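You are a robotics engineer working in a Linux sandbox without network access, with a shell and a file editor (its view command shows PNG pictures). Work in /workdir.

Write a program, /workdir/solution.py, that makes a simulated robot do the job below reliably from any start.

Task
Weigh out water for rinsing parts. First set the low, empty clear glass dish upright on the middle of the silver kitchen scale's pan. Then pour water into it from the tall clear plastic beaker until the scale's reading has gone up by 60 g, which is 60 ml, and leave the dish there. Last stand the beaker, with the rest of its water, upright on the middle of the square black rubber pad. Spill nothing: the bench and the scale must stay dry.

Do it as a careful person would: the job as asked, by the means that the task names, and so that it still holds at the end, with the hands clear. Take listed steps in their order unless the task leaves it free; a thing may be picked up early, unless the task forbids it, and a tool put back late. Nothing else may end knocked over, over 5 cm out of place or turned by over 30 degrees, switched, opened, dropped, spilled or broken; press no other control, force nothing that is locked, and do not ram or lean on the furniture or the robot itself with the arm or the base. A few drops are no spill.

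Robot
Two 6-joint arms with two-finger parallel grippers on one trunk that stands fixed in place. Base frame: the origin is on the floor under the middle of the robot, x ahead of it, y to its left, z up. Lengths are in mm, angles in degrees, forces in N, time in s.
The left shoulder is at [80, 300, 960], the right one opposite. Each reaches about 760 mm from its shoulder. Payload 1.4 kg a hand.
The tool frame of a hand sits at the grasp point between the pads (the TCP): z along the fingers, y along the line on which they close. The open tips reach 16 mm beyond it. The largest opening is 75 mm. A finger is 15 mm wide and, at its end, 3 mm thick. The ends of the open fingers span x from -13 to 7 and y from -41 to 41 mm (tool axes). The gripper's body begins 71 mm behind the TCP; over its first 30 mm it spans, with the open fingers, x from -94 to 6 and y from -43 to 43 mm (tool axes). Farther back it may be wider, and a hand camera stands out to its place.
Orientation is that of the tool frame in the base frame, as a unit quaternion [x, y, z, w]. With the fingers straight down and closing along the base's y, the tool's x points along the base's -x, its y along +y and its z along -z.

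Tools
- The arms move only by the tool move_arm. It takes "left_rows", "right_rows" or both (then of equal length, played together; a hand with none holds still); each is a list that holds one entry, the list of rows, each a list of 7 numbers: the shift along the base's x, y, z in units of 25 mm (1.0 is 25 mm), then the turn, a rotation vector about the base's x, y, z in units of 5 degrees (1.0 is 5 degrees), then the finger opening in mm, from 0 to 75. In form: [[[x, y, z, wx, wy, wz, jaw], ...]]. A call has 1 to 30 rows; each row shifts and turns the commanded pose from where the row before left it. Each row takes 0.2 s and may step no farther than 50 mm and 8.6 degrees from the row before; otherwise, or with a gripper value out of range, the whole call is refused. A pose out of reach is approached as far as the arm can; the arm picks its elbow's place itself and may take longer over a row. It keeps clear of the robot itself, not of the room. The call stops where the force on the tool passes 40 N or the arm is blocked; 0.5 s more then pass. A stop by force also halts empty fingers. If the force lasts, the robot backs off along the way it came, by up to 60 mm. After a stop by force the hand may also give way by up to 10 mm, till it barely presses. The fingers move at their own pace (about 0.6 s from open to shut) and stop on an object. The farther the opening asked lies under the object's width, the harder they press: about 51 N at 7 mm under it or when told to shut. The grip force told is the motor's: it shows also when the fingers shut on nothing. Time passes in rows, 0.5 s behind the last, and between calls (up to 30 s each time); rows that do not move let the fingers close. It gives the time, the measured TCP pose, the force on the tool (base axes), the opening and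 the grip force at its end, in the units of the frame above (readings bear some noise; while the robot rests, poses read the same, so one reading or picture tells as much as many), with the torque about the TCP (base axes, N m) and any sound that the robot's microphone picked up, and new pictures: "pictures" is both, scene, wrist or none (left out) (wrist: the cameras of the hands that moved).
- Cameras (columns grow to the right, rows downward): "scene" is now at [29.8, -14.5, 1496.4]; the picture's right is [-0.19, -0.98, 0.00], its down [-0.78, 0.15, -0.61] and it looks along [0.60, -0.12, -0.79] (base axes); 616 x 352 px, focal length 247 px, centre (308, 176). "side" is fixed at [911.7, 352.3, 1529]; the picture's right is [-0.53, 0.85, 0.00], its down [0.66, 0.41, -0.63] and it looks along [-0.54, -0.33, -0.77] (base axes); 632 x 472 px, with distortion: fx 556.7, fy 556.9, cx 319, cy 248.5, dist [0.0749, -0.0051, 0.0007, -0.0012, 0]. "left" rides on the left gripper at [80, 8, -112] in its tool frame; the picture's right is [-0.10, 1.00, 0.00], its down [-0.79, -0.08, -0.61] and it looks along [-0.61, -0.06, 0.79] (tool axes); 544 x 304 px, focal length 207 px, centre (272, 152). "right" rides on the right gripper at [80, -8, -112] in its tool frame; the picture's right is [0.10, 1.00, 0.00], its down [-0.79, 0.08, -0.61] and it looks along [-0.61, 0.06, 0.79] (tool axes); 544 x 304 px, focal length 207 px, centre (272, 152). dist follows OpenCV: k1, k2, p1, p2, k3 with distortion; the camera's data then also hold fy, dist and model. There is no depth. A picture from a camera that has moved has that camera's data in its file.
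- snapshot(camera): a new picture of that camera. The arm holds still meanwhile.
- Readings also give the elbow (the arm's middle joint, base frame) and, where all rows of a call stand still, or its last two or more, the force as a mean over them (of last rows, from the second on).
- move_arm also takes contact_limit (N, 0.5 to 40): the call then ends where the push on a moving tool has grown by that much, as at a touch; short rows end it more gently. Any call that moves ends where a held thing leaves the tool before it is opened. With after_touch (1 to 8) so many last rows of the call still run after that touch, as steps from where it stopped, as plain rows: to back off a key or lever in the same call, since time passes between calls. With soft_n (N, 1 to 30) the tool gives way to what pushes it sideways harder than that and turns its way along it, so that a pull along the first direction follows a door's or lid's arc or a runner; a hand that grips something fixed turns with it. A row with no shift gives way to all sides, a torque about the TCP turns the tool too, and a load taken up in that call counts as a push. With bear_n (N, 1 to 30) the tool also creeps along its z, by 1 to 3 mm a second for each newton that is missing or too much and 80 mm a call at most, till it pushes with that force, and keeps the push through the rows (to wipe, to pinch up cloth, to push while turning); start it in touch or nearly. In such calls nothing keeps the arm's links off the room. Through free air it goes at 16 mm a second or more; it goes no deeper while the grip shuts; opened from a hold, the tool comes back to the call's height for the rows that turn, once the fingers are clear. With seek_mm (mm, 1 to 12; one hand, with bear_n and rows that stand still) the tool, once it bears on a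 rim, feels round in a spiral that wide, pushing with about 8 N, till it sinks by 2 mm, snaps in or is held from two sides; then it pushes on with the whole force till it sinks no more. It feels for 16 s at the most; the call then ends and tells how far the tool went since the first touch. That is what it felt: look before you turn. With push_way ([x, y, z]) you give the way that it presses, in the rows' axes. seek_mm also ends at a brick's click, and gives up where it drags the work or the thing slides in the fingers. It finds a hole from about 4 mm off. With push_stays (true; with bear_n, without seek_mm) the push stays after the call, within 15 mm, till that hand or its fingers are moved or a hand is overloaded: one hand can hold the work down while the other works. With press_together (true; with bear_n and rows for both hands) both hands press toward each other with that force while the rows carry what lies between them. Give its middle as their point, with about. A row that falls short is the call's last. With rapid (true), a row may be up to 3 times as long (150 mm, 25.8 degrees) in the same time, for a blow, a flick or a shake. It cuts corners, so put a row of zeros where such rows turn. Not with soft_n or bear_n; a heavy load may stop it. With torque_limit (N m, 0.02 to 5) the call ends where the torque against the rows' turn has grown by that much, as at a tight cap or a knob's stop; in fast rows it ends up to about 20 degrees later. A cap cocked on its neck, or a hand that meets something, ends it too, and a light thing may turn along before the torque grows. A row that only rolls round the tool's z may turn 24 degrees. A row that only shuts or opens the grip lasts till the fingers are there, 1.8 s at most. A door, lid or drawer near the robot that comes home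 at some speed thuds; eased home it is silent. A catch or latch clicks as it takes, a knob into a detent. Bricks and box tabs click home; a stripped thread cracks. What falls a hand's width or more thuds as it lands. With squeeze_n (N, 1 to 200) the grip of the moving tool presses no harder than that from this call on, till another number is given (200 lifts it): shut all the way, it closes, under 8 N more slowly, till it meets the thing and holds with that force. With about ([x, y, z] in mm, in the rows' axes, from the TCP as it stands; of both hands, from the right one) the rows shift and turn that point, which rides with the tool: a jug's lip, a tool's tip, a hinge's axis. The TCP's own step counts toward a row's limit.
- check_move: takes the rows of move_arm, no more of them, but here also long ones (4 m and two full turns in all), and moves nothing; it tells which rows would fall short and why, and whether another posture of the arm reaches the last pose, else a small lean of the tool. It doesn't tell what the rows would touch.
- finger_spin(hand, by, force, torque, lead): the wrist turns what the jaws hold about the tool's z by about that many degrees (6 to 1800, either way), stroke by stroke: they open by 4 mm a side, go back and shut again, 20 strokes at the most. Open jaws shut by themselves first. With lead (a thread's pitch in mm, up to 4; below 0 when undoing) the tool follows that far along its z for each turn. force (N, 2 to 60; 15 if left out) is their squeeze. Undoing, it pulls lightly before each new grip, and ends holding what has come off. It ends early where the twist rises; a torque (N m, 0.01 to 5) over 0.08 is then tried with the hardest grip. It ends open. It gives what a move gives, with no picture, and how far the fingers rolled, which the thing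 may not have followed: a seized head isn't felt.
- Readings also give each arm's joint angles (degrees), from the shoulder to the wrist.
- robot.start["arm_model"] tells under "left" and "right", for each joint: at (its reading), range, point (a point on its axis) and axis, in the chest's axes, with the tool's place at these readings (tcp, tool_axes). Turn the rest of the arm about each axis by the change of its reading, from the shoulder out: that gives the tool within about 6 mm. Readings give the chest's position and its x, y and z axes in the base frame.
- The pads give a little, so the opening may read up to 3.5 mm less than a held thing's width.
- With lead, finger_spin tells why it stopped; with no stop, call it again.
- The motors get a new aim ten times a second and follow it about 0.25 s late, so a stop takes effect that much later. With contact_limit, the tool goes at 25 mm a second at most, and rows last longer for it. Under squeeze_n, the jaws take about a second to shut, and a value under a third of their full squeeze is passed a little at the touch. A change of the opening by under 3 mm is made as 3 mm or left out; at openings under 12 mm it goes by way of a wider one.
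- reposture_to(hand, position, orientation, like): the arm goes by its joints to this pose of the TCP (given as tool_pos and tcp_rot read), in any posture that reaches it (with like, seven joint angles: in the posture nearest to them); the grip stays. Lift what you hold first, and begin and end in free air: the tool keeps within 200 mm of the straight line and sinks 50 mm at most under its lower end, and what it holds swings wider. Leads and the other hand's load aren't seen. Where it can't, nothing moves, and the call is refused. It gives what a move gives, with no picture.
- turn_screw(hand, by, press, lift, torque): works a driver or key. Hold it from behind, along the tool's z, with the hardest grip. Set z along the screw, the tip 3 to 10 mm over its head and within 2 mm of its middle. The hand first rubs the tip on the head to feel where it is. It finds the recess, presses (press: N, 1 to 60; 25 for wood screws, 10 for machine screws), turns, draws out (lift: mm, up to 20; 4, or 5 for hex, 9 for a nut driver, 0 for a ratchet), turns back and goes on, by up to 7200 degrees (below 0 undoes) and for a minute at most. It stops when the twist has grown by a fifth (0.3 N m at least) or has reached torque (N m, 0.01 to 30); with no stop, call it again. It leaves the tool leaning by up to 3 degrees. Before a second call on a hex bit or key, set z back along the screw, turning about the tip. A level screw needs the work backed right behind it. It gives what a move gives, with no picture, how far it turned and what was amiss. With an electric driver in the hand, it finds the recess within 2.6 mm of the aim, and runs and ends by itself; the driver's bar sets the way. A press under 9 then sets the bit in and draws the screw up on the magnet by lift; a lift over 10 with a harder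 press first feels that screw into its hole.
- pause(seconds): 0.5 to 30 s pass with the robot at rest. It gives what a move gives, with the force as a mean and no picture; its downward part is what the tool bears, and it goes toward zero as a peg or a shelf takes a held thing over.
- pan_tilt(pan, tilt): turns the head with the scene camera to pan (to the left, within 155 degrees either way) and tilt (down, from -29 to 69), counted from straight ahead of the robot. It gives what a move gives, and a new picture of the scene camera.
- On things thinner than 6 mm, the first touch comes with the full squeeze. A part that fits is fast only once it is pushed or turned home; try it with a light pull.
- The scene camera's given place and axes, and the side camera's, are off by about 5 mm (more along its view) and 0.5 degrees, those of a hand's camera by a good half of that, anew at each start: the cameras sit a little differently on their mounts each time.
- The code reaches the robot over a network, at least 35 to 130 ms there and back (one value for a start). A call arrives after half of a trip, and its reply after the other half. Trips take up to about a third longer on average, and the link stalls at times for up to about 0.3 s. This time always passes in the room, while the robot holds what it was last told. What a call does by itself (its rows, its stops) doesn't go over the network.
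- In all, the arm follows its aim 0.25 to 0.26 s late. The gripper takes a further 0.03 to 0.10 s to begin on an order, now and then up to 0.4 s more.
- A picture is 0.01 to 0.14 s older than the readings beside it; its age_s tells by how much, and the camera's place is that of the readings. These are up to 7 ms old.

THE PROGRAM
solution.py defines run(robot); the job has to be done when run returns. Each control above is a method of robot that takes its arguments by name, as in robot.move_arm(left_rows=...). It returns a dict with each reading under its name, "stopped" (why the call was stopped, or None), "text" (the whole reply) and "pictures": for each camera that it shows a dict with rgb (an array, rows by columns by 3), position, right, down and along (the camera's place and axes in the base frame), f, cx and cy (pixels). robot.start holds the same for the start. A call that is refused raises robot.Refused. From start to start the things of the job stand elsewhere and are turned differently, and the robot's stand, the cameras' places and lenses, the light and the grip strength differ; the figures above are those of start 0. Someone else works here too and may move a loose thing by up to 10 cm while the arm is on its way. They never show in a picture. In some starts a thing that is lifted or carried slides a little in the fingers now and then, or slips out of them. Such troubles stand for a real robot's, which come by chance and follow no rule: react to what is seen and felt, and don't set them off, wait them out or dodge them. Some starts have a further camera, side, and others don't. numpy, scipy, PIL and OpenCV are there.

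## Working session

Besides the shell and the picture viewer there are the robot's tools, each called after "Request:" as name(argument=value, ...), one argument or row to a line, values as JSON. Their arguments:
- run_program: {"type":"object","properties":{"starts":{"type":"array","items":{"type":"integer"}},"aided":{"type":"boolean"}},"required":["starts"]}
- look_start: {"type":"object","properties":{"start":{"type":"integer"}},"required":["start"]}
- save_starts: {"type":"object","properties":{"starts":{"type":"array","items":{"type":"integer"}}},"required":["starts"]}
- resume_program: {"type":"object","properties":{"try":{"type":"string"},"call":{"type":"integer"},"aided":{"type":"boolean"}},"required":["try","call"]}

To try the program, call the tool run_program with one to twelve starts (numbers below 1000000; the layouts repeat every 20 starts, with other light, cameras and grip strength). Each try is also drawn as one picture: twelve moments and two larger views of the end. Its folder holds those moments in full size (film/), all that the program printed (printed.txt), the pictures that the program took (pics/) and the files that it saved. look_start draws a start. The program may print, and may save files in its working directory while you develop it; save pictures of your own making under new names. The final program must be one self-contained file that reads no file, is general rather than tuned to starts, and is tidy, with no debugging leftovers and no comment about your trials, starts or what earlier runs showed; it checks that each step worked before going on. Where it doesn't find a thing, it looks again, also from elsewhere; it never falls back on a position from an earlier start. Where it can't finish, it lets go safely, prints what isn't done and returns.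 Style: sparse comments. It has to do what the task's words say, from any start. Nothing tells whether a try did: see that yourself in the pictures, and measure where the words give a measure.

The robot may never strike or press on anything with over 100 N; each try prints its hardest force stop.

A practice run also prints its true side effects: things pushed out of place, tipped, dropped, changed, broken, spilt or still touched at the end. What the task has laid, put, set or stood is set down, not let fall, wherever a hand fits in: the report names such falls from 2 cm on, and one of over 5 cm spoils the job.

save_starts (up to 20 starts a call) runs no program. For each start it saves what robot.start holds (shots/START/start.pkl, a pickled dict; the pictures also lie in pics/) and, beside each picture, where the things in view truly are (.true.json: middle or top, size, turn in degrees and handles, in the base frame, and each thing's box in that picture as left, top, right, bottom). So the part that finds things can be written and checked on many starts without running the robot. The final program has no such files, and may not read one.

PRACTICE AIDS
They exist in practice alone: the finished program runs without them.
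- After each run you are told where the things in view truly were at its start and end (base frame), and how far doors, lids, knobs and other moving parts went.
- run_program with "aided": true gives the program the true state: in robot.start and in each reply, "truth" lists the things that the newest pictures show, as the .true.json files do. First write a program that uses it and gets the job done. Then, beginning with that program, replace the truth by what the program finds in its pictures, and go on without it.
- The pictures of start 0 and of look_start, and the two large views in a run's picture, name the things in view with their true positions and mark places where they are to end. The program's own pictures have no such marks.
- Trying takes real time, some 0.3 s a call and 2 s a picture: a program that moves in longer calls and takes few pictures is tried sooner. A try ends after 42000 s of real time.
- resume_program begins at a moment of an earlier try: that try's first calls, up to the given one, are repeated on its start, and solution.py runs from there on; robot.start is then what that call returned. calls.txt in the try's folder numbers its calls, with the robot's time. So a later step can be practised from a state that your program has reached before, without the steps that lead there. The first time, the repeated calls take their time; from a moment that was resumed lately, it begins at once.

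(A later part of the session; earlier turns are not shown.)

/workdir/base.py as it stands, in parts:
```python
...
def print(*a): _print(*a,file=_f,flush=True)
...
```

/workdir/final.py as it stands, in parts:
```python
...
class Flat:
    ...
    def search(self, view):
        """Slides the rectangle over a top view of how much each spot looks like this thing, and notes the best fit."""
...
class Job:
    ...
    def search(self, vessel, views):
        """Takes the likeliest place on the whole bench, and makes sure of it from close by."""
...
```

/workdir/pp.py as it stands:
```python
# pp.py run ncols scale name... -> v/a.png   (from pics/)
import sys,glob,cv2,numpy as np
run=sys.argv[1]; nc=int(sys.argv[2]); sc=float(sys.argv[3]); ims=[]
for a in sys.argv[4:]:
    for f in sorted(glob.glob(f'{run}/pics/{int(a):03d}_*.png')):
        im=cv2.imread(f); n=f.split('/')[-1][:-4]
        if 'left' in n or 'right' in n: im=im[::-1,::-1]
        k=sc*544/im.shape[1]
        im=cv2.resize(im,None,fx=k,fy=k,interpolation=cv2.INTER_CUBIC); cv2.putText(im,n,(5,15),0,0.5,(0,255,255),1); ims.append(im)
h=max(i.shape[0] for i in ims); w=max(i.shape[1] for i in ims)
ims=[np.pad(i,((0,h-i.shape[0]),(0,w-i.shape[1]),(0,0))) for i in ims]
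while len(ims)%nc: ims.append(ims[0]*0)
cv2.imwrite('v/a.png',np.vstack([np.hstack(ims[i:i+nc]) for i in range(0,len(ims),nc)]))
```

View /workdir/v/a.png

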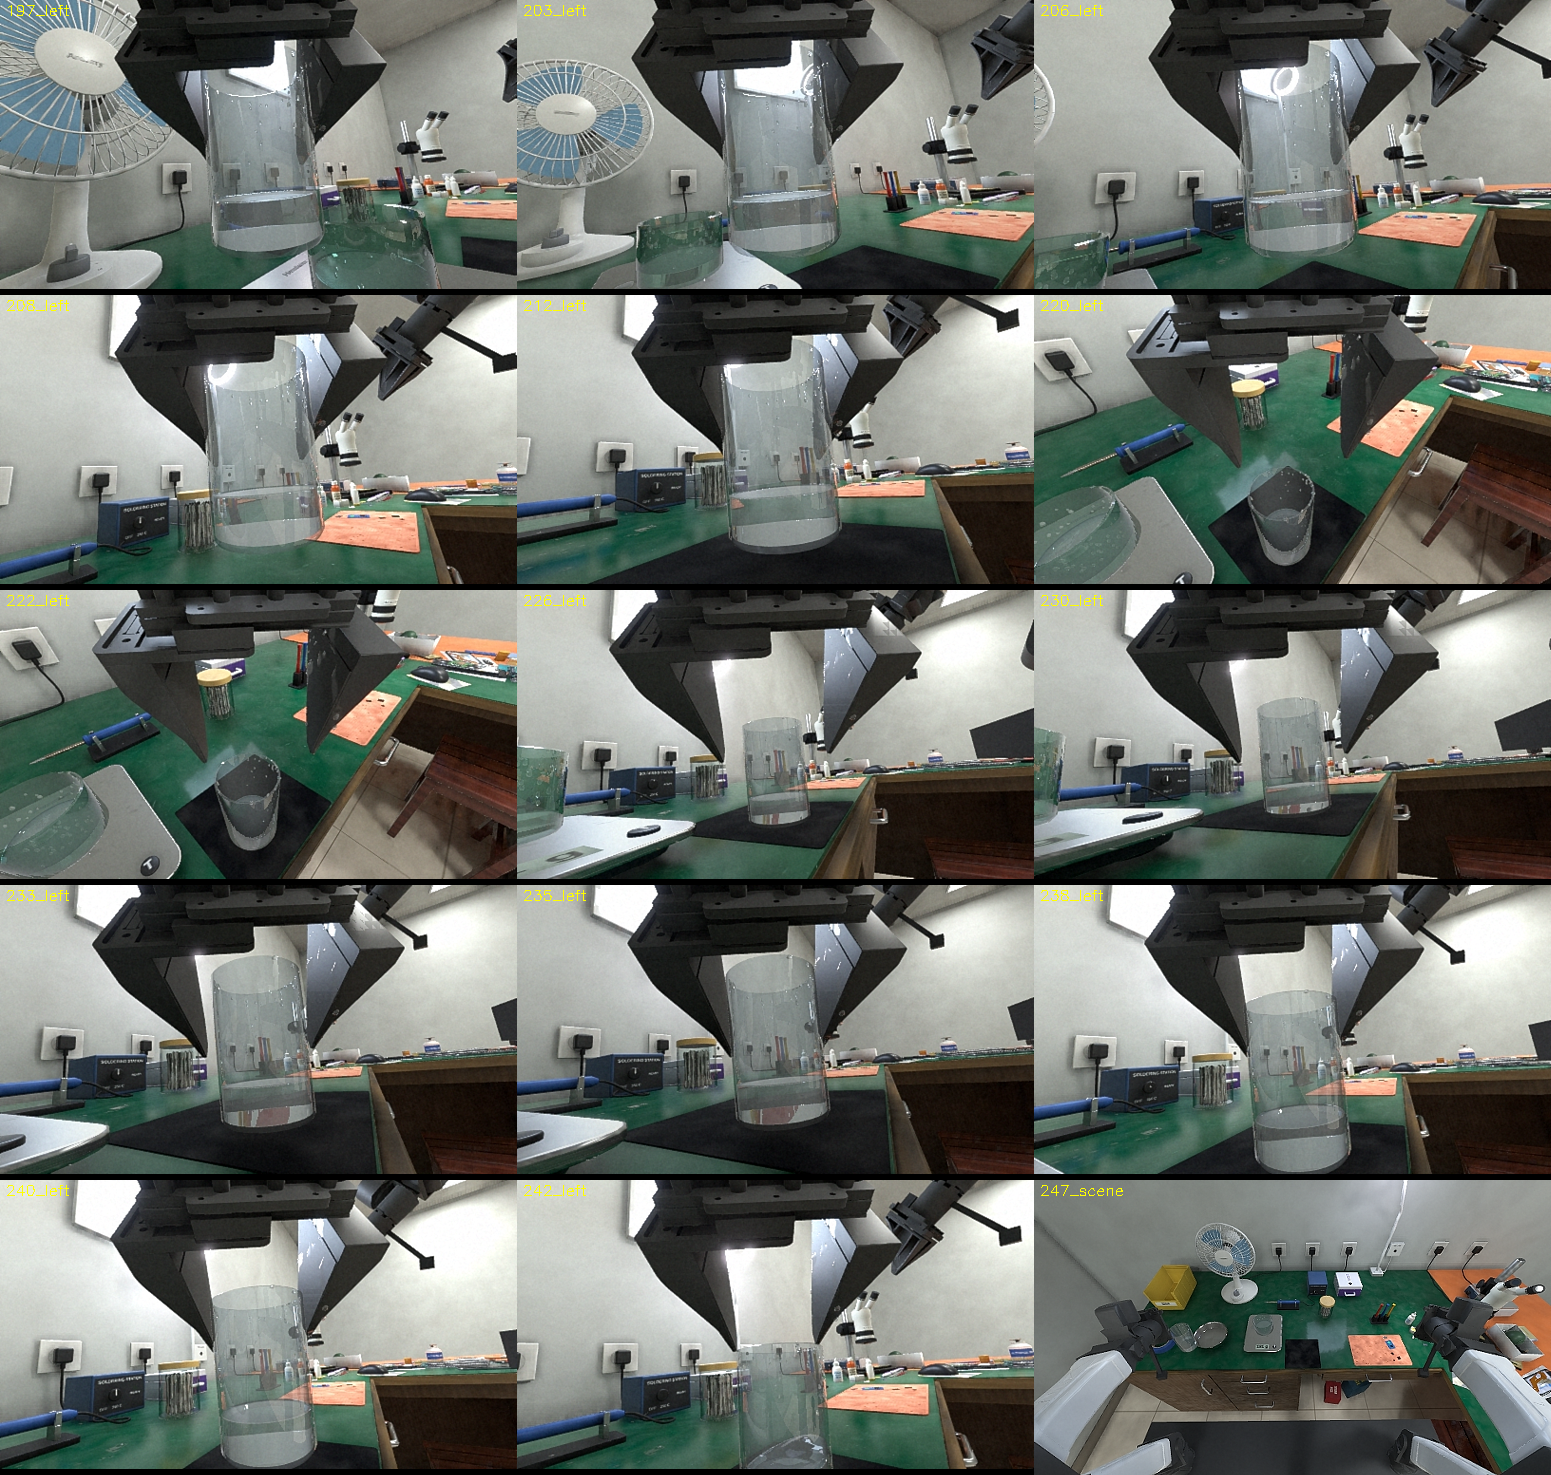

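```bash
cd /workdir && python3 - <<'P'
import cv2,numpy as np
r='runs/028_start301/pics/'
a=cv2.imread(r+'247_scene.png')[120:240,60:270]; a=cv2.resize(a,(544,304),interpolation=cv2.INTER_CUBIC)
ims=[a]+[cv2.imread(r+n+'_left.png')[::-1,::-1].copy() for n in ('249','251','273','357','364','381','404')]
ims.append(cv2.resize(cv2.imread(r+'385_scene.png')[120:240,100:310],(544,304),interpolation=cv2.INTER_CUBIC))
for im,n in zip(ims,('247','249','251','273','357','364','381','404','385')): cv2.putText(im,n,(5,15),0,0.5,(0,255,255),1)
cv2.imwrite('v/a.png',np.vstack([np.hstack(ims[i:i+3]) for i in (0,3,6)]))
P
cat src/e_*.py; grep -n "Vessel(" -A3 src/*.py
```

```text
def looks_wooden(rgb):
    red, green, blue = np.moveaxis(rgb, -1, 0)
    return (red > 0.95 * green) & (green > 1.15 * blue) & (green - blue > red - green)


def edge_field(view, blur):
    """For each pixel the direction of its edge, as a doubled angle, scaled by how plain the edge is."""
    image = cv2.GaussianBlur(np.log(view.rgb + 25), (0, 0), blur)
    dx, dy = cv2.Sobel(image, -1, 1, 0), cv2.Sobel(image, -1, 0, 1)
    tensor = np.stack([dy * dy - dx * dx, -2 * dx * dy, dx * dx + dy * dy], -1).sum(2)
    tensor = cv2.GaussianBlur(tensor, (0, 0), blur)
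    field = tensor[..., :2] / (tensor[..., 2:] + 4 * np.median(tensor[..., 2]))
    return np.dstack([field, looks_wooden(view.rgb), np.ones_like(view.free)]) * view.free[..., None]


def outline(vessel, eyes):
    """Points and tangents of the rim, the foot's front and the two sides, as seen from each of the eyes."""
    radius = vessel.radius - 1.4
    graze = np.arccos(np.minimum(radius / np.linalg.norm(eyes[:, :2], axis=1), 1))[:, None]
    rim = np.tile((np.arange(32) + 0.5) * np.pi / 16, (len(eyes), 1))
    angles = np.hstack([rim, graze * np.linspace(-0.85, 0.85, 16), graze * np.repeat([1, -1], 10)])
    angles += np.arctan2(eyes[:, 1:2], eyes[:, :1])
    heights = np.r_[np.full(32, vessel.height), np.full(16, 3), np.tile(np.linspace(0.1, 0.92, 10) * vessel.height, 2)]
    cos, sin, upright = np.cos(angles), np.sin(angles), np.arange(68) >= 48
    points = np.stack([radius * cos, radius * sin, heights + 0 * cos], -1)
    return points, np.where(upright[:, None], Z, np.stack([-sin, cos, 0 * cos], -1))


def outline_match(view, field, vessel, bases, R):
    """For each base: how well the picture's edges follow the vessel's outline, and the share of it in view."""
    bases, to_world = bases[:, None], np.swapaxes(R, -1, -2)
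    points, tangents = outline(vessel, ((view.camera.p - bases) @ R)[:, 0])
    points = bases + points @ to_world
    pixels = view.project(points)
    du, dv = np.moveaxis(view.project(points + tangents @ to_world) - pixels, -1, 0)
    a, b, _, seen = np.moveaxis(sample(field, pixels), -1, 0)
    follows = (a * (du * du - dv * dv) + 2 * b * du * dv) / (du * du + dv * dv + 1e-9)
    # A jar with a wooden lid has much the same outline.
    lid = sample(field, view.project(bases + circle(20, vessel.height, 6)[0] @ to_world))[..., 2]
    return follows.mean(1) - 0.35 * lid.mean(1), seen.mean(1)


def lattice(xs, ys, zs=(0.0,)):
    return np.stack(np.meshgrid(xs, ys, zs), -1).reshape(-1, 3)


def around(reach, step):
    return np.arange(-reach, reach + step / 2, step)


def match_scores(views, vessel, bases, R, blur=0.7):
    """How plainly the views show the vessel at each base: about 0.6 where it is, under 0.4 elsewhere."""
    follows, seen = np.sum([outline_match(view, edge_field(view, blur), vessel, bases, R) for view in views], 0)
    return follows / np.maximum(seen, 0.7 * len(views) ** 0.75)


def find_standing(view, vessel, expected, resting, reach, least):
    """The foot of a vessel near where it is expected, or None. Farther off it has to be plainer."""
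    base, height_errors = expected, around(6, 1.5)
    coarse = np.vstack([lattice(*[around(reach, 2)] * 2), lattice(*[around(14, 2)] * 2, height_errors)])
    for shifts in (coarse, lattice(*[around(2, 0.5)] * 2, height_errors)):
        bases, leans = resting(vessel, base + shifts)
        needed = np.where(np.linalg.norm(bases - expected, axis=1) < 15, least, 0.47) + 0.002 * shifts[:, 2] ** 2
        margins = match_scores([view], vessel, bases + shifts * Z, leans) - needed
        base = bases[margins.argmax()]
    return base if margins.max() > 0 else None


def find_held(view, vessel, hand, planned, last):
    """The hold as the hand's own camera shows it. The last one stands where the view is not plain."""
    R = hand.R @ planned.R.T
    slides = lattice(around(12, 2), around(4, 1), np.arange(-7, vessel.height + 10 - planned.p[2]))
    holds = planned.p + slides
    scores = match_scores([view], vessel, hand.p - holds @ R.T, R)
    scores -= slides[:, :2] ** 2 @ [0.0005, 0.002]
    scores -= np.interp(holds[:, 2] - last.p[2], [-12, -4, 4, 8], [0.08, 0, 0, 0.02])
    return Pose(holds[scores.argmax()], planned.R) if scores.max() > 0.25 else last


src/a_geo.py:21:DISH = Vessel("dish", 46.0, 60.0, 1.3, 36.0, (1.5, 16.0), 25)
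src/a_geo.py:22:BEAKER = Vessel("beaker", 31.0, 95.0, 1.3, OPEN, (52.0, 68.0), 30)
src/a_geo.py-23-
src/a_geo.py-24-
src/a_geo.py-25-class Trouble(Exception):
```

View /workdir/v/a.png

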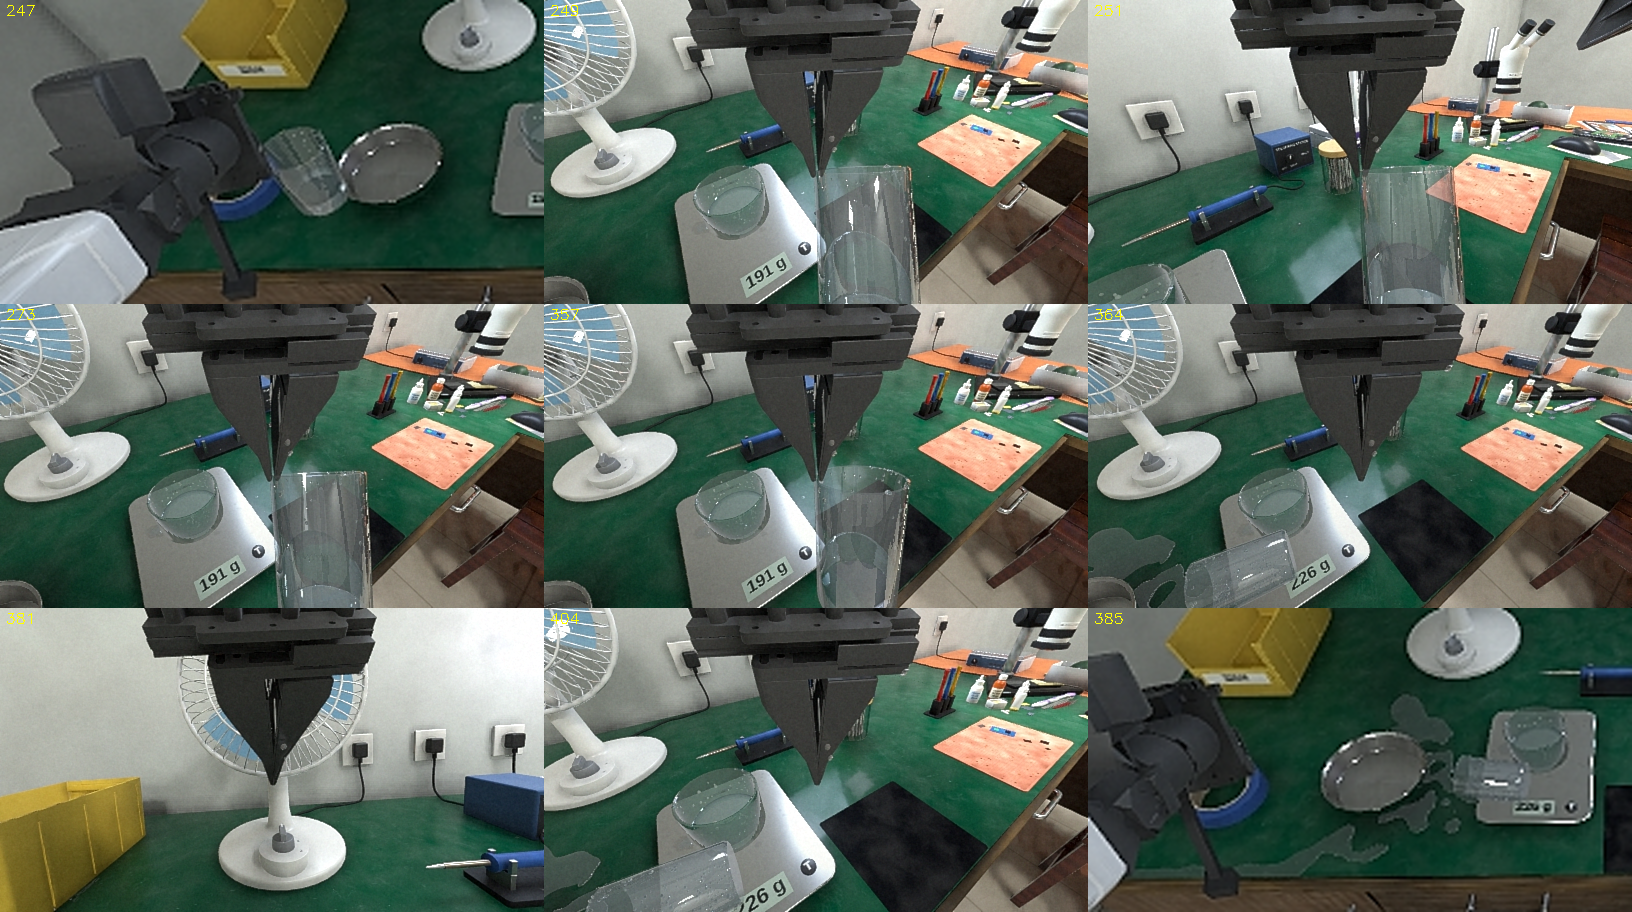

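```bash
cd /workdir && for r in 302 309; do ls runs/028_start$r/pics | grep png | sed 's/.png//; s/_left/L/; s/_right/R/; s/_scene/S/' | tr '\n' ' '; echo; echo; done; cat src/d_*.py 2>/dev/null | head -0; ls src; cat dev_tail.py
```

```text
000L 000R 000S 000_side 002L 005R 006S 008L 010L 015R 017R 020R 022R 026R 030R 033R 035R 038R 041R 044R 048R 058L 062R 066R 071R 074R 077R 079R 085S 087L 089L 093R 096R 100L 102L 106L 110L 117L 119L 121L 124L 126L 128L 130L 133L 136L 138L 142L 145L 150L 158L 161L 166L 172L 174L 177L 180L 185L 192R 194R 198R 200R 202L 211R 213R 215L 222R 225R 227L 235R 237R 239L 248R 250R 252L 261R 263R 266R 268R 274L 277L 279L 281L 284L 287L 290L 297L 299L 303L 306L 309L 311L 314L 316L 321L 328L 330L 

000L 000R 000S 000_side 002L 005R 006S 008L 011L 015R 017R 020R 024L 027L 031L 038L 040L 044L 046L 049L 056L 064L 067L 070L 075L 078L 080L 084L 086L 090L 097L 105L 109L 113L 116L 118L 121L 124L 129S 131L 133L 137R 139R 143L 145L 149L 152L 159L 161L 164L 168L 170L 175S 177L 179L 183R 185R 189L 191L 194L 197L 202L 204L 206L 209L 211L 213L 215L 217L 221L 225L 231L 233L 235L 243S 245L 247L 250R 254L 256L 258L 261L 265L 272L 274L 277L 280L 285L 292R 294R 297R 300R 302L 309R 311R 313L 322R 324R 326L 334R 336R 338L 344R 346R 348L 354R 356R 359R 361R 366L 368L 371L 373L 375L 377L 379L 382L 390L 392L 

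a_geo.py
b_view.py
c_arm.py
d_display.py
e_glass.py
f_plan.py
g_pour.py
h_job.py


# ---- development wrapper
import pickle, traceback
np.set_printoptions(precision=1, suppress=True, linewidth=200)
_f = open("dbg.txt", "w")
def dbg(*a): print(*a, file=_f, flush=True)
class Spy:
    def __init__(s, robot):
        s.r = robot; s.Refused = robot.Refused; s.start = robot.start; s.log = []; s.truth = {t['name']: t for t in robot.start.get('truth', [])}
    def __getattr__(s, name):
        def call(**kw):
            tag = ' '.join(f.name for f in traceback.extract_stack() if f.name in ('survey_bench', 'search', 'take', 'check_hold', 'inspect', 'reading', 'dose'))
            r = getattr(s.r, name)(**kw); s.log.append((tag, name, kw, r))
            s.truth.update({t['name']: t for t in r.get('truth', [])})
            ex = [l for l in r['text'].split('\n') if l and not l.startswith(('left_', 'right_', 'chest', 'head', 'clock', 'left joints', 'right joints'))]
            if name != 'pan_tilt' and name != 'snapshot' and (ex or r['stopped']): dbg('   !', len(s.log), r['stopped'], ex)
            return r
        return call
_job = None
def _wrap(cls, name, before=None, after=None):
    f = getattr(cls, name)
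    def g(s, *a, **k):
        if before: before(s, *a, **k)
        r = f(s, *a, **k)
        if after: after(s, r, *a, **k)
        return r
    setattr(cls, name, g)
def _show(tag, vessel, base):
    j = _job; t = j.robot.truth.get({'dish': 'glass rinsing dish', 'beaker': 'plastic water beaker'}[vessel.name]); e = ''
    if t and base is not None and 'kitchen scale pan' in j.robot.truth:
        shift = np.r_[j.bench.pan[:2] - j.robot.truth['kitchen scale pan']['top'][:2], 0]
        e = f"err {base + vessel.height / 2 * Z - t['centre'] - shift} tilt {t['tilt']}"
    dbg(vessel.name, len(j.robot.log), tag, base, e)
_ms, _fs, _best = match_scores, find_standing, [0]
def match_scores(*a, **k):
    r = _ms(*a, **k); _best[0] = r.max(); return r
def find_standing(view, vessel, expected, *a):
    r = _fs(view, vessel, expected, *a); _show(('sure' if a[1] < 100 else 'spot') + ' %.2f' % _best[0], vessel, r); return r
def _held(j, view):
    arm, v = j.working, j.carried; R = arm.pose.R @ j.hold.R.T
    _show(f'held {_best[0]:.2f} 0 {j.hold.p} w {arm.opening} off {arm.pose.p - arm.goal.p}', v, arm.pose.p + R @ (v.height / 2 * Z - j.hold.p) - v.height / 2 * Z)
_wrap(Job, '__init__', after=lambda j, r, *a: globals().update(_job=j))
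_wrap(Job, 'check_hold', after=_held)
_wrap(Job, 'take', before=lambda j, v, p: dbg('take', v.name, p.arm.side, round(p.merit, 1), p.hold.p, round(np.degrees(np.arccos(-p.hold.R[2, 2]))), round(p.yaw)))
_wrap(Job, 'put_aside', before=lambda j: dbg('aside', j.stance()))
_wrap(Job, 'inspect', after=lambda j, r, *vs: [dbg('OFF BY', v.name, j.at[v] - j.bench.place_for(v)) for v in vs])
_wrap(Job, 'weigh', after=lambda j, r: dbg('WEIGH', j.poured, 'volume', round(j.volume)))
_wrap(Trouble, '__init__', before=lambda t, m: dbg('TROUBLE', len(_job.robot.log), m))
_run = run
def run(robot):
    robot = Spy(robot)
    try: _run(robot)
    except Exception: dbg(traceback.format_exc()); print('CRASHED')
    finally: dbg('UNDONE', _job.undone()); pickle.dump((robot.start, robot.log), open('log.pkl', 'wb'))
```

```bash
cd /workdir && grep -n "^class Arm" src/*.py; sed -n '/^class Arm/,$p' $(grep -l "^class Arm" src/*.py)
```

```text
src/c_arm.py:22:class Arm:
class Arm:
    """One arm. Its poses are true ones: the readings, corrected by what its camera has shown."""
    # Joint offsets, shift of the base, shift and turn of the camera on its mount.
    ERROR_SPREAD = [1.2, 2.0, 2.5, 3.0, 2.0, 1.5, 3, 3, 3, 2.5, 2.5, 2.5, 0.3, 0.3, 0.3]
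    # Friction makes each joint trail its command by about this many degrees.
    TRAIL = np.array([0.22, 0.6, 0.5, 0.42, 0.25, 0.22])
    # Degrees by which each joint gives under a newton millimetre.
    GIVE = np.array([1, 1, 1, 6, 6, 6]) * 1e-3

    def __init__(self, robot, side, survey):
        self.robot, self.side, self.survey = robot, side, survey
        self.outward = 1 if side == "left" else -1
        self.chain = Chain(robot.start, side)
        self.part = survey.add(self.ERROR_SPREAD)
        self.note(robot.start)
        self.jaw, self.weight, self.weight_at = OPEN, 0.0, np.zeros(3)
        self.forget_aim()
        camera = View(robot.start["pictures"][side]).camera
        self.mount = Pose(self.aim.R.T @ (camera.p - self.aim.p), self.aim.R.T @ camera.R)

    def note(self, reply):
        self.q = np.array(reply[self.side + "_joint angles"])[Chain.USED]
        self.opening = reply[self.side + "_gripper_width"]

    def forget_aim(self):
        self.aim, self.q_goal, self.q_sent = self.chain.forward(self.q), self.q, self.q
        self.lead, self.trim = np.zeros(6), np.zeros(6)

    def forget_joint_errors(self):
        self.survey.reset(slice(self.part.start, self.part.start + 9), 0.0, self.ERROR_SPREAD[:9])

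    @property
    def errors(self):
        return self.survey.x[self.part]

    @property
    def pose(self):
        return self.pose_at(self.q)

    @property
    def goal(self):
        return self.pose_at(self.q_goal)

    def pose_at(self, q, errors=None):
        errors = self.errors if errors is None else errors
        return shifted(self.chain.forward(q + errors[:6]), errors[6:9])

    def mount_with(self, errors):
        return Pose(self.mount.p + errors[9:12], turn(errors[12:15]) @ self.mount.R)

    def camera_with(self, errors):
        pose, mount = self.pose_at(self.q, errors), self.mount_with(errors)
        return Pose(pose.p + pose.R @ mount.p, pose.R @ mount.R)

    def bearing(self, point):
        return azimuth(point[:2] - self.chain.points[0, :2])

    def distance(self, points):
        return np.linalg.norm((points - self.chain.points[0])[..., :2], axis=-1)

    def joints_for(self, pose, seed=None):
        q = self.chain.inverse(shifted(pose, -self.errors[6:9]), seed)
        return None if q is None else q - self.errors[:6]

    def bend(self, q):
        return min(q[2], q[2] + self.errors[2])

    def slack(self, q):
        """Degrees left to the nearest joint stop. Those to a straight elbow count less, as they give little reach."""
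        if q is None:
            return -1.0
        return min((q - self.chain.low).min(), (self.chain.high - q).min(), (self.bend(q) - 14) / 4)

    def least_slack(self, poses):
        q, least = None, np.inf
        for pose in poses:
            q = self.joints_for(pose, q)
            least = min(least, self.slack(q))
            if least < 0:
                break
        return least

    def reaches(self, poses):
        return self.least_slack(poses) > 4

    def snapshot(self):
        return View(self.robot.snapshot(camera=self.side)["pictures"][self.side])

    def look(self):
        """A view of the hand's camera, which also improves the survey."""
        view = self.snapshot()
        for hull in hand_hulls(self.opening):
            view.hide(hull, camera=self.mount_with(self.errors))
        self.survey.update(view, lambda x: self.camera_with(x[self.part]))
        return view

    def calibrate_mount(self):
        """Finds how the camera sits on the hand from the open fingers' outline."""
        view, survey = self.snapshot(), self.survey

        def placer(v):
            mount = self.mount_with((survey.x + v)[self.part])
            return lambda _, points: view.project(points, mount)

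        v, doubt, good, seen = fit_edges(view, placer, finger_edges(), 0 * survey.x, survey.doubt, (10, 6, 4, 3, 2))
        if good > 0.6 * seen:
            survey.x, survey.doubt = survey.x + v, doubt

    def sag(self, q):
        pose, points, axes = self.chain.links(q)
        return -self.weight * self.GIVE * np.cross(axes, pose.p + pose.R @ self.weight_at - points)[:, 2]

    def bear(self, weight):
        """Takes a weight up, or hands it over to what the held thing stands on."""
        self.weight = weight
        self.play([self.q_goal] * 2)

    def play(self, joints, **options):
        """Runs through joint targets, a row each, and leads each joint by what it would trail."""
        rows = []
        for self.q_goal in joints:
            q = self.q_goal + self.trim - self.sag(self.q_goal)
            self.lead, self.q_sent = np.clip(self.lead + 4 * (q - self.q_sent), -self.TRAIL, self.TRAIL), q
            for aim in between(self.aim, self.chain.forward(q + self.lead), 48, 8.2):
                rows.append(np.r_[(aim.p - self.aim.p) / 25, turn_between(self.aim.R, aim.R) / 5, self.jaw].tolist())
                self.aim = aim
        for first in range(0, len(rows), 30):
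            reply = self.robot.move_arm(**{self.side + "_rows": [rows[first:first + 30]]}, pictures="none", **options)
            self.note(reply)
            if reply["stopped"] or f"{self.side} hand out of reach" in reply["text"]:
                self.halt(reply)

    def halt(self, reply):
        """Makes the measured pose the commanded one again, which a stop does by itself."""
        if not reply["stopped"]:
            position, rotation, like = (reply[f"{self.side}_{key}"] for key in ("tool_pos", "tcp_rot", "joint angles"))
            with contextlib.suppress(self.robot.Refused):
                self.robot.reposture_to(hand=self.side, position=position, orientation=rotation, like=like)
        self.forget_aim()
        raise Trouble(f"the {self.side} arm stopped: {reply['stopped'] or 'out of reach'}")

    def joints_near(self, pose, seed=None):
        """Joints for a pose, which is drawn in a little where it would stretch the elbow."""
        for short in range(13):
            q = self.joints_for(shifted(pose, -short * heading(self.bearing(pose.p))), seed)
            if q is not None and self.bend(q) > 26:
                return q
        raise Trouble(f"the {self.side} arm can't reach that far")

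    def follow(self, poses):
        joints = [self.q_goal]
        for pose in poses:
            joints.append(self.joints_near(pose, joints[-1]))
        self.play(joints[1:])

    def move(self, *poses, step=30.0):
        """Straight lines through the poses."""
        self.follow(along([self.goal, *poses], step, 6))

    def swing_to(self, pose):
        """By the joints, for free air."""
        start, end = self.q_goal, self.joints_near(pose)
        count = max(len(between(self.goal, pose, 35, 6)), int(np.abs(end - start).max() / 8))
        self.trim = np.zeros(6)
        self.play(np.linspace(start, end, count + 1)[1:])

    def settle(self, within=1.5, tries=4):
        for _ in range(tries):
            pose, goal = self.pose, self.goal
            if max(np.linalg.norm(pose.p - goal.p), 2 * np.linalg.norm(turn_between(pose.R, goal.R))) < within:
                break
            self.trim = np.clip(self.trim + self.q_goal - self.q, -2.5, 2.5)
            self.play([self.q_goal])

    def set_jaw(self, opening, rows=3, **options):
        self.jaw = float(opening)
        self.play([self.q_goal] * rows, **options)
```

```bash
cd /workdir && python3 pp.py runs/028_start309 4 0.72 116 118 121 124 129 161 164 168 170 175 202 204 209 213 215 217 221 225 231 233 235 243 245 274 && cp v/a.png v/b.png && python3 pp.py runs/028_start302 4 0.72 74 77 79 85 117 121 126 130 136 142 150 177 180 185 202 215 227 252 274 277
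```

```text
(no output)
```

View /workdir/v/b.png

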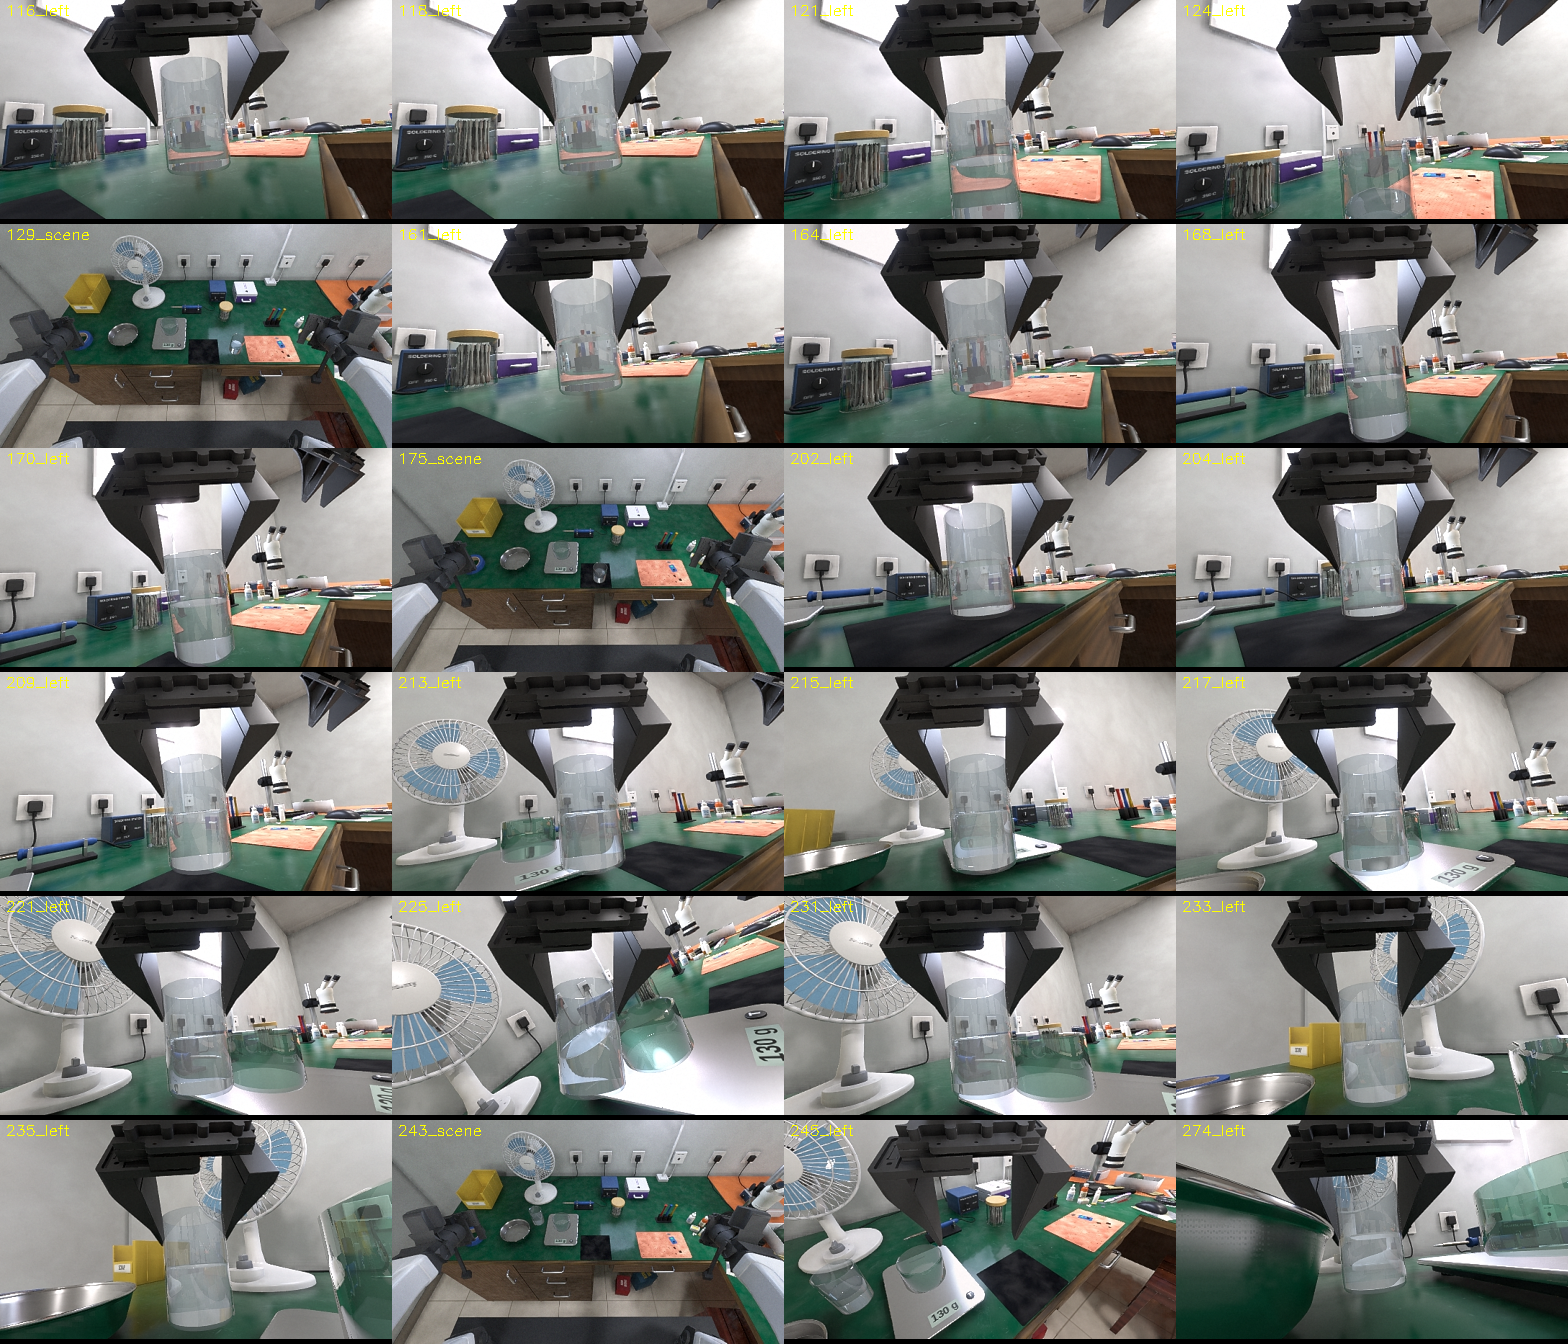

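View /workdir/v/a.png

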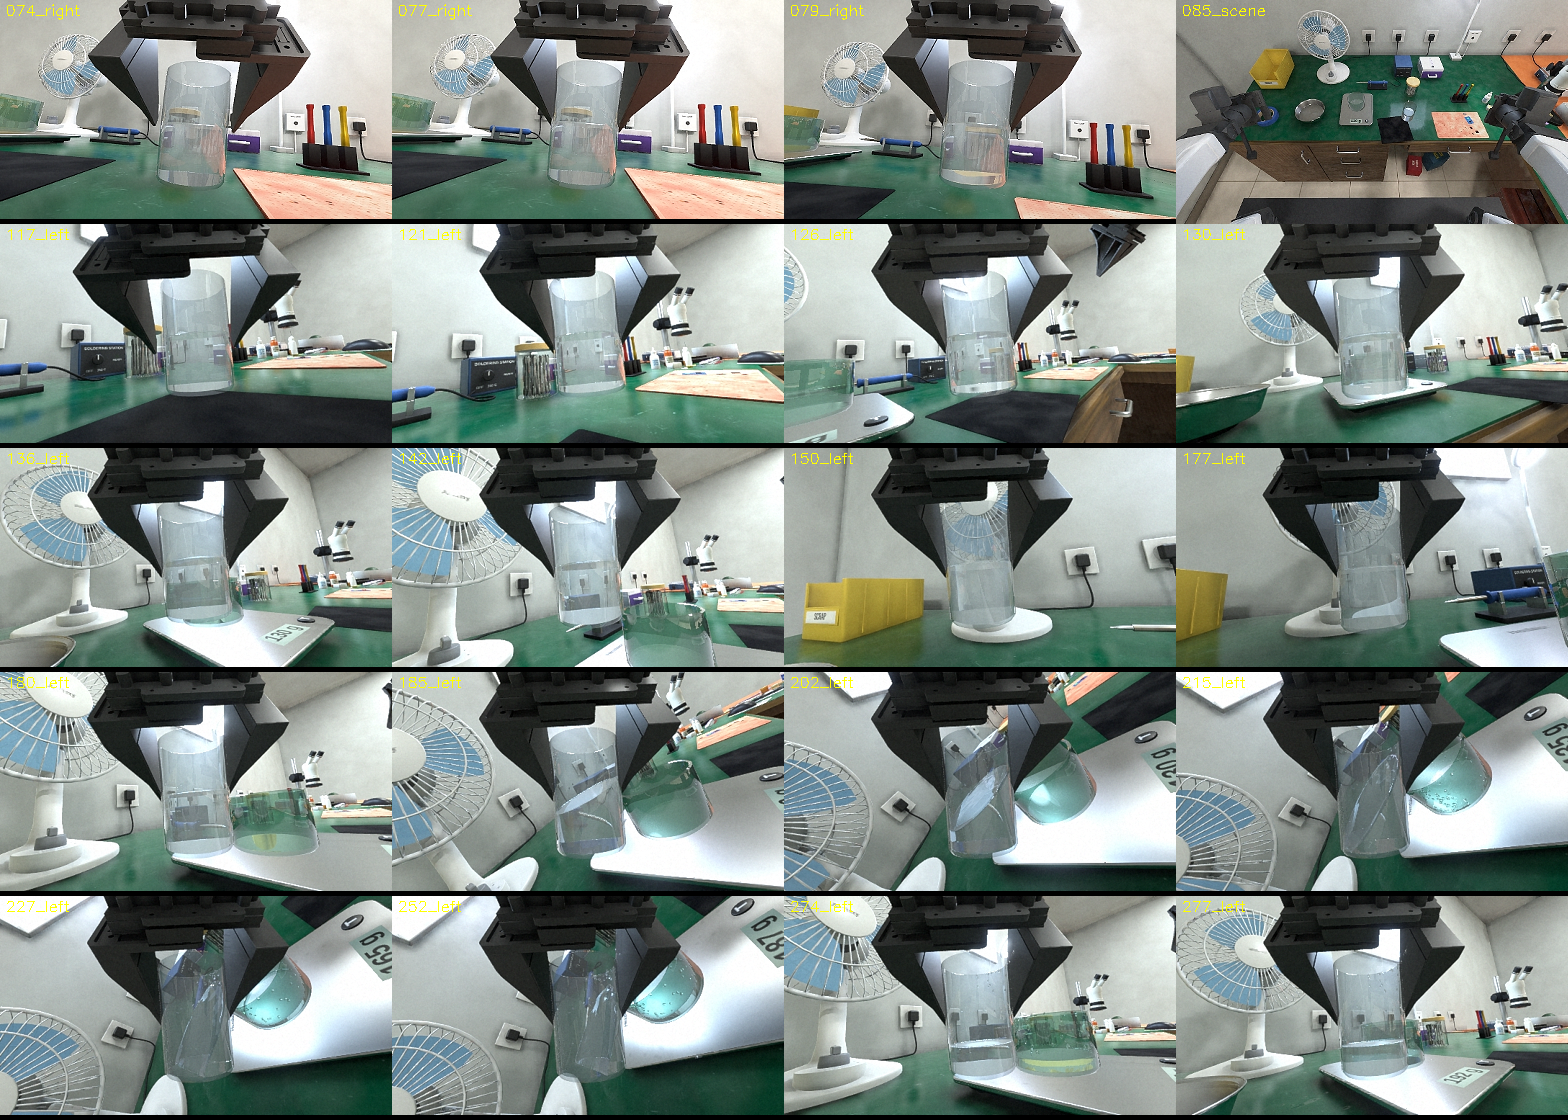

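```bash
cd /workdir && ls -d runs/* | awk -F'[/_]' '{print $2}' | sort | uniq -c | tr '\n' ' '; echo; cat rj.py; cat sm.py; ls runs/*/dbg.txt | wc -l; grep -h held runs/027_start223/dbg.txt | head -5
```

```text
      1 002       3 003       8 004       1 005       1 006       1 007       1 008       1 009       1 010       1 011       4 012       3 013       6 014       1 015       4 016      12 017       5 018       3 019      10 020      12 021       3 022      10 023      12 024       2 025      10 026       6 027      10 028 
# replays a run's own solution.py on its logged replies; returns (namespace, job) at the end or at call `upto`
import pickle,os,sys,numpy as np
class Stop(BaseException): pass
def replay_job(run,upto=10**9,patch=None):
    st,log=pickle.load(open(run+'/log.pkl','rb')); ns={}
    exec(open(run+'/solution.py').read().replace('open("dbg.txt", "w")','open("/dev/null","w")'),ns)
    if patch: patch(ns)
    class R:
        start=st; Refused=type('Refused',(Exception,),{}); n=0
        def __getattr__(s,name):
            def call(**kw):
                if s.n>=min(upto,len(log)): raise Stop
                s.n+=1; assert log[s.n-1][1]==name,(s.n,name,log[s.n-1][1]); return log[s.n-1][3]
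            return call
    job=ns['Job'](ns['Spy'](R()))
    try: job.work()
    except (Stop,ns['GiveUp']) as e: print('ended',repr(e))
    return ns,job
# sm.py runs... : short summary of dbg.txt
import sys,re,numpy as np
for run in sys.argv[1:]:
    L=open(run+'/dbg.txt').read().split('\n'); out=[]; last={}; mins={}; pul=[]; errs=[]; bad=0
    for l in L:
        m=re.match(r'(dish|beaker) (\d+) held ([\d.-]+) ([\d.-]+) \[(.*?)\]',l)
        e=re.search(r'err \[(.*?)\] tilt (\S+)',l); e=np.array(e[1].split(),float) if e else None
        if m:
            z=float(m[5].split()[2]); mins['held']=min(mins.get('held',9),float(m[3]))
            if m[1] in last and abs(z-last[m[1]])>7: out.append(f'SLIDE {m[1]}@{m[2]} {last[m[1]]:.0f}>{z:.0f}')
            last[m[1]]=z
            if e is not None and (abs(e[2])>6 or np.abs(e[:2]).max()>10): out.append(f'HELDERR@{m[2]} {e}')
        m=re.match(r'(dish|beaker) (\d+) (spot|sure|guess) ([\d.-]+)',l)
        if m:
            mins[m[3]]=min(mins.get(m[3],9),float(m[4]))
            if 'None' in l: out.append(f'NONE {m[1]} {m[3]}@{m[2]} {m[4]}')
            if e is not None and np.abs(e[:2]).max()>11: out.append(f'ERR {m[1]} {m[3]}@{m[2]} {e}')
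        if l.startswith('take'): w=l.split(); out.append(f'take {w[1]} {w[2][0]} {w[3]}'); last.pop(w[1],0)
        if l.startswith('WEIGH'): pul.append(l.split()[1])
        if l.startswith(('TROUBLE','aside','POURED','OFF BY','UNDONE','shows')) or (l.startswith('   !') and 'left the tool' not in l) or 'Error' in l or 'GiveUp:' in l: out.append(re.sub(r'\s+',' ',re.sub('stopped in row.*?: |; the commanded.*','',l))[:110])
        if l.startswith('  look') and ' False ' in l: bad+=1
    print('==',run[5:],'|','; '.join(out),'| pulses',' '.join(pul),'| min',mins)
106
dish 34 held 0.66 0 [-2.  42.5 55. ] w 4.8 off [1.1 0.5 4.8] [671.9 -27.3 761.7] err [2.4 1.4 0.7] tilt 1
dish 37 held 0.57 0 [-2.  41.5 56. ] w 4.8 off [-0.6 -2.7  0.2] [670.3 -29.8 795.1] err [1.4 0.1 1.1] tilt 2
dish 39 held 0.60 0 [-2.  43.5 56. ] w 4.8 off [ 1.   0.7 -0.8] [650.2  53.  795.2] err [ 1.9 -0.4  1.2] tilt 2
dish 41 held 0.61 0 [-4.  44.5 56. ] w 4.8 off [ 0.2  0.5 -0.1] [632.1 135.3 796. ] err [ 2.4 -2.5  1. ] tilt 2
dish 43 held 0.62 0 [-2.  43.5 54. ] w 4.8 off [-0.4  0.3 -0. ] [628.6 138.4 792.3] err [0.  0.5 1.3] tilt 2
```

```bash
cd /workdir && python3 - <<'P'
import glob,re,numpy as np
n=0;ev=[]
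for f in sorted(glob.glob('runs/0[12]*/dbg.txt')):
    if int(f[5:8])<17: continue
    seq=[];out=[]
    for l in open(f):
        m=re.match(r'(dish|beaker) (\d+) held ([\d.-]+) ([\d.-]+) \[(.*?)\] w (\S+)',l)
        e=re.search(r'err \[(.*?)\] tilt (\S+)',l)
        if l.startswith('take'):
            seq=[l.split()[1][0]+l.split()[2][0]+':']; out.append(seq)
        if m:
            z=float(m[5].split()[2]); ez=float(e[1].split()[2]) if e else 0
            seq.append(f'{z:.0f}'+(f'(!{ez:.0f})' if abs(ez)>7 else '')); n+=1
        if l.startswith('TROUBLE') and ('left the tool' in l or 'not in the hand' in l): seq.append('LOST')
    for s in out:
        zs=[float(re.match(r'[\d.]+',x)[0]) for x in s[1:] if x[0].isdigit()]
        if 'LOST' in s or (zs and max(zs)-min(zs)>10) or any('!' in x for x in s): print(f[5:17],' '.join(s))
print(n)
P
```

```text
018_start108 dl: 54 55 LOST
019_start108 dl: 51 LOST
019_start108 dl: 50 51 LOST
020_start120 dl: 52 53 LOST
020_start120 bl: 54 56 55 74 75 75 75 76 77 75 76 74
020_start120 bl: 52 77 81 77 80 80 80
020_start121 dl: 52 LOST
021_start120 dr: 56 55 56 61 58(!7)
021_start132 bl: 52 53 50 50 50 49 49 49 51 50 50 52 53 53(!-8) 53(!-11) 46 46
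021_start136 dr: 50 50 54 60(!-7) 58 59
021_start137 dr: 49 LOST
021_start137 bl: 46 82 83 LOST
021_start137 bl: 53 91 94 93 93
021_start137 bl: 53 54 54 87 87 87 86
021_start137 bl: 51 53 89 88 88 88
021_start137 bl: 52 90 96 95 95 94
022_start124 bl: 54 89 89 88 89
022_start124 bl: 52 82 81 82 82
022_start124 bl: 54 87 88 88 86
022_start124 bl: 52 86 86 86 85
022_start131 bl: 52 93 94 96 100
022_start131 bl: 50 62(!17) 60(!18) 61(!19) 72
022_start131 bl: 53 90 89 86 91
022_start131 bl: 50 LOST
022_start131 bl: 53 90 91 91 91
023_start133 br: 51 95 95(!44) LOST
023_start133 br: 54 81 80 80 80
023_start139 bl: 49 88 86 86 85
023_start139 bl: 52 54 52 92 LOST
023_start139 bl: 52 56 54 92 94 95 95 97
023_start144 dl: 54 LOST
023_start145 dl: 52 LOST
023_start147 bl: 52 53 51 51 51 52 51 52 56 57 52 52 52 52 51 48 47 47 46 47 46 48
026_start220 bl: 50 84 83 81 81 80 79 79 82 83 78 79 78 78 77 78 78 82 81 82 79 80
026_start223 dl: 55 LOST
026_start223 bl: 54 52 54 52 52 50 53 51 53 56 61 61
026_start224 dl: 55 LOST
026_start228 dr: 51 51 56 62 61(!-8) 60
027_start222 br: 54 55 80(!14) 92 91 87(!7)
027_start223 bl: 56 57 55 54 53 54 54 53 56 56 54 56 56 57 53 53 48 48 46 47 48
2161
```

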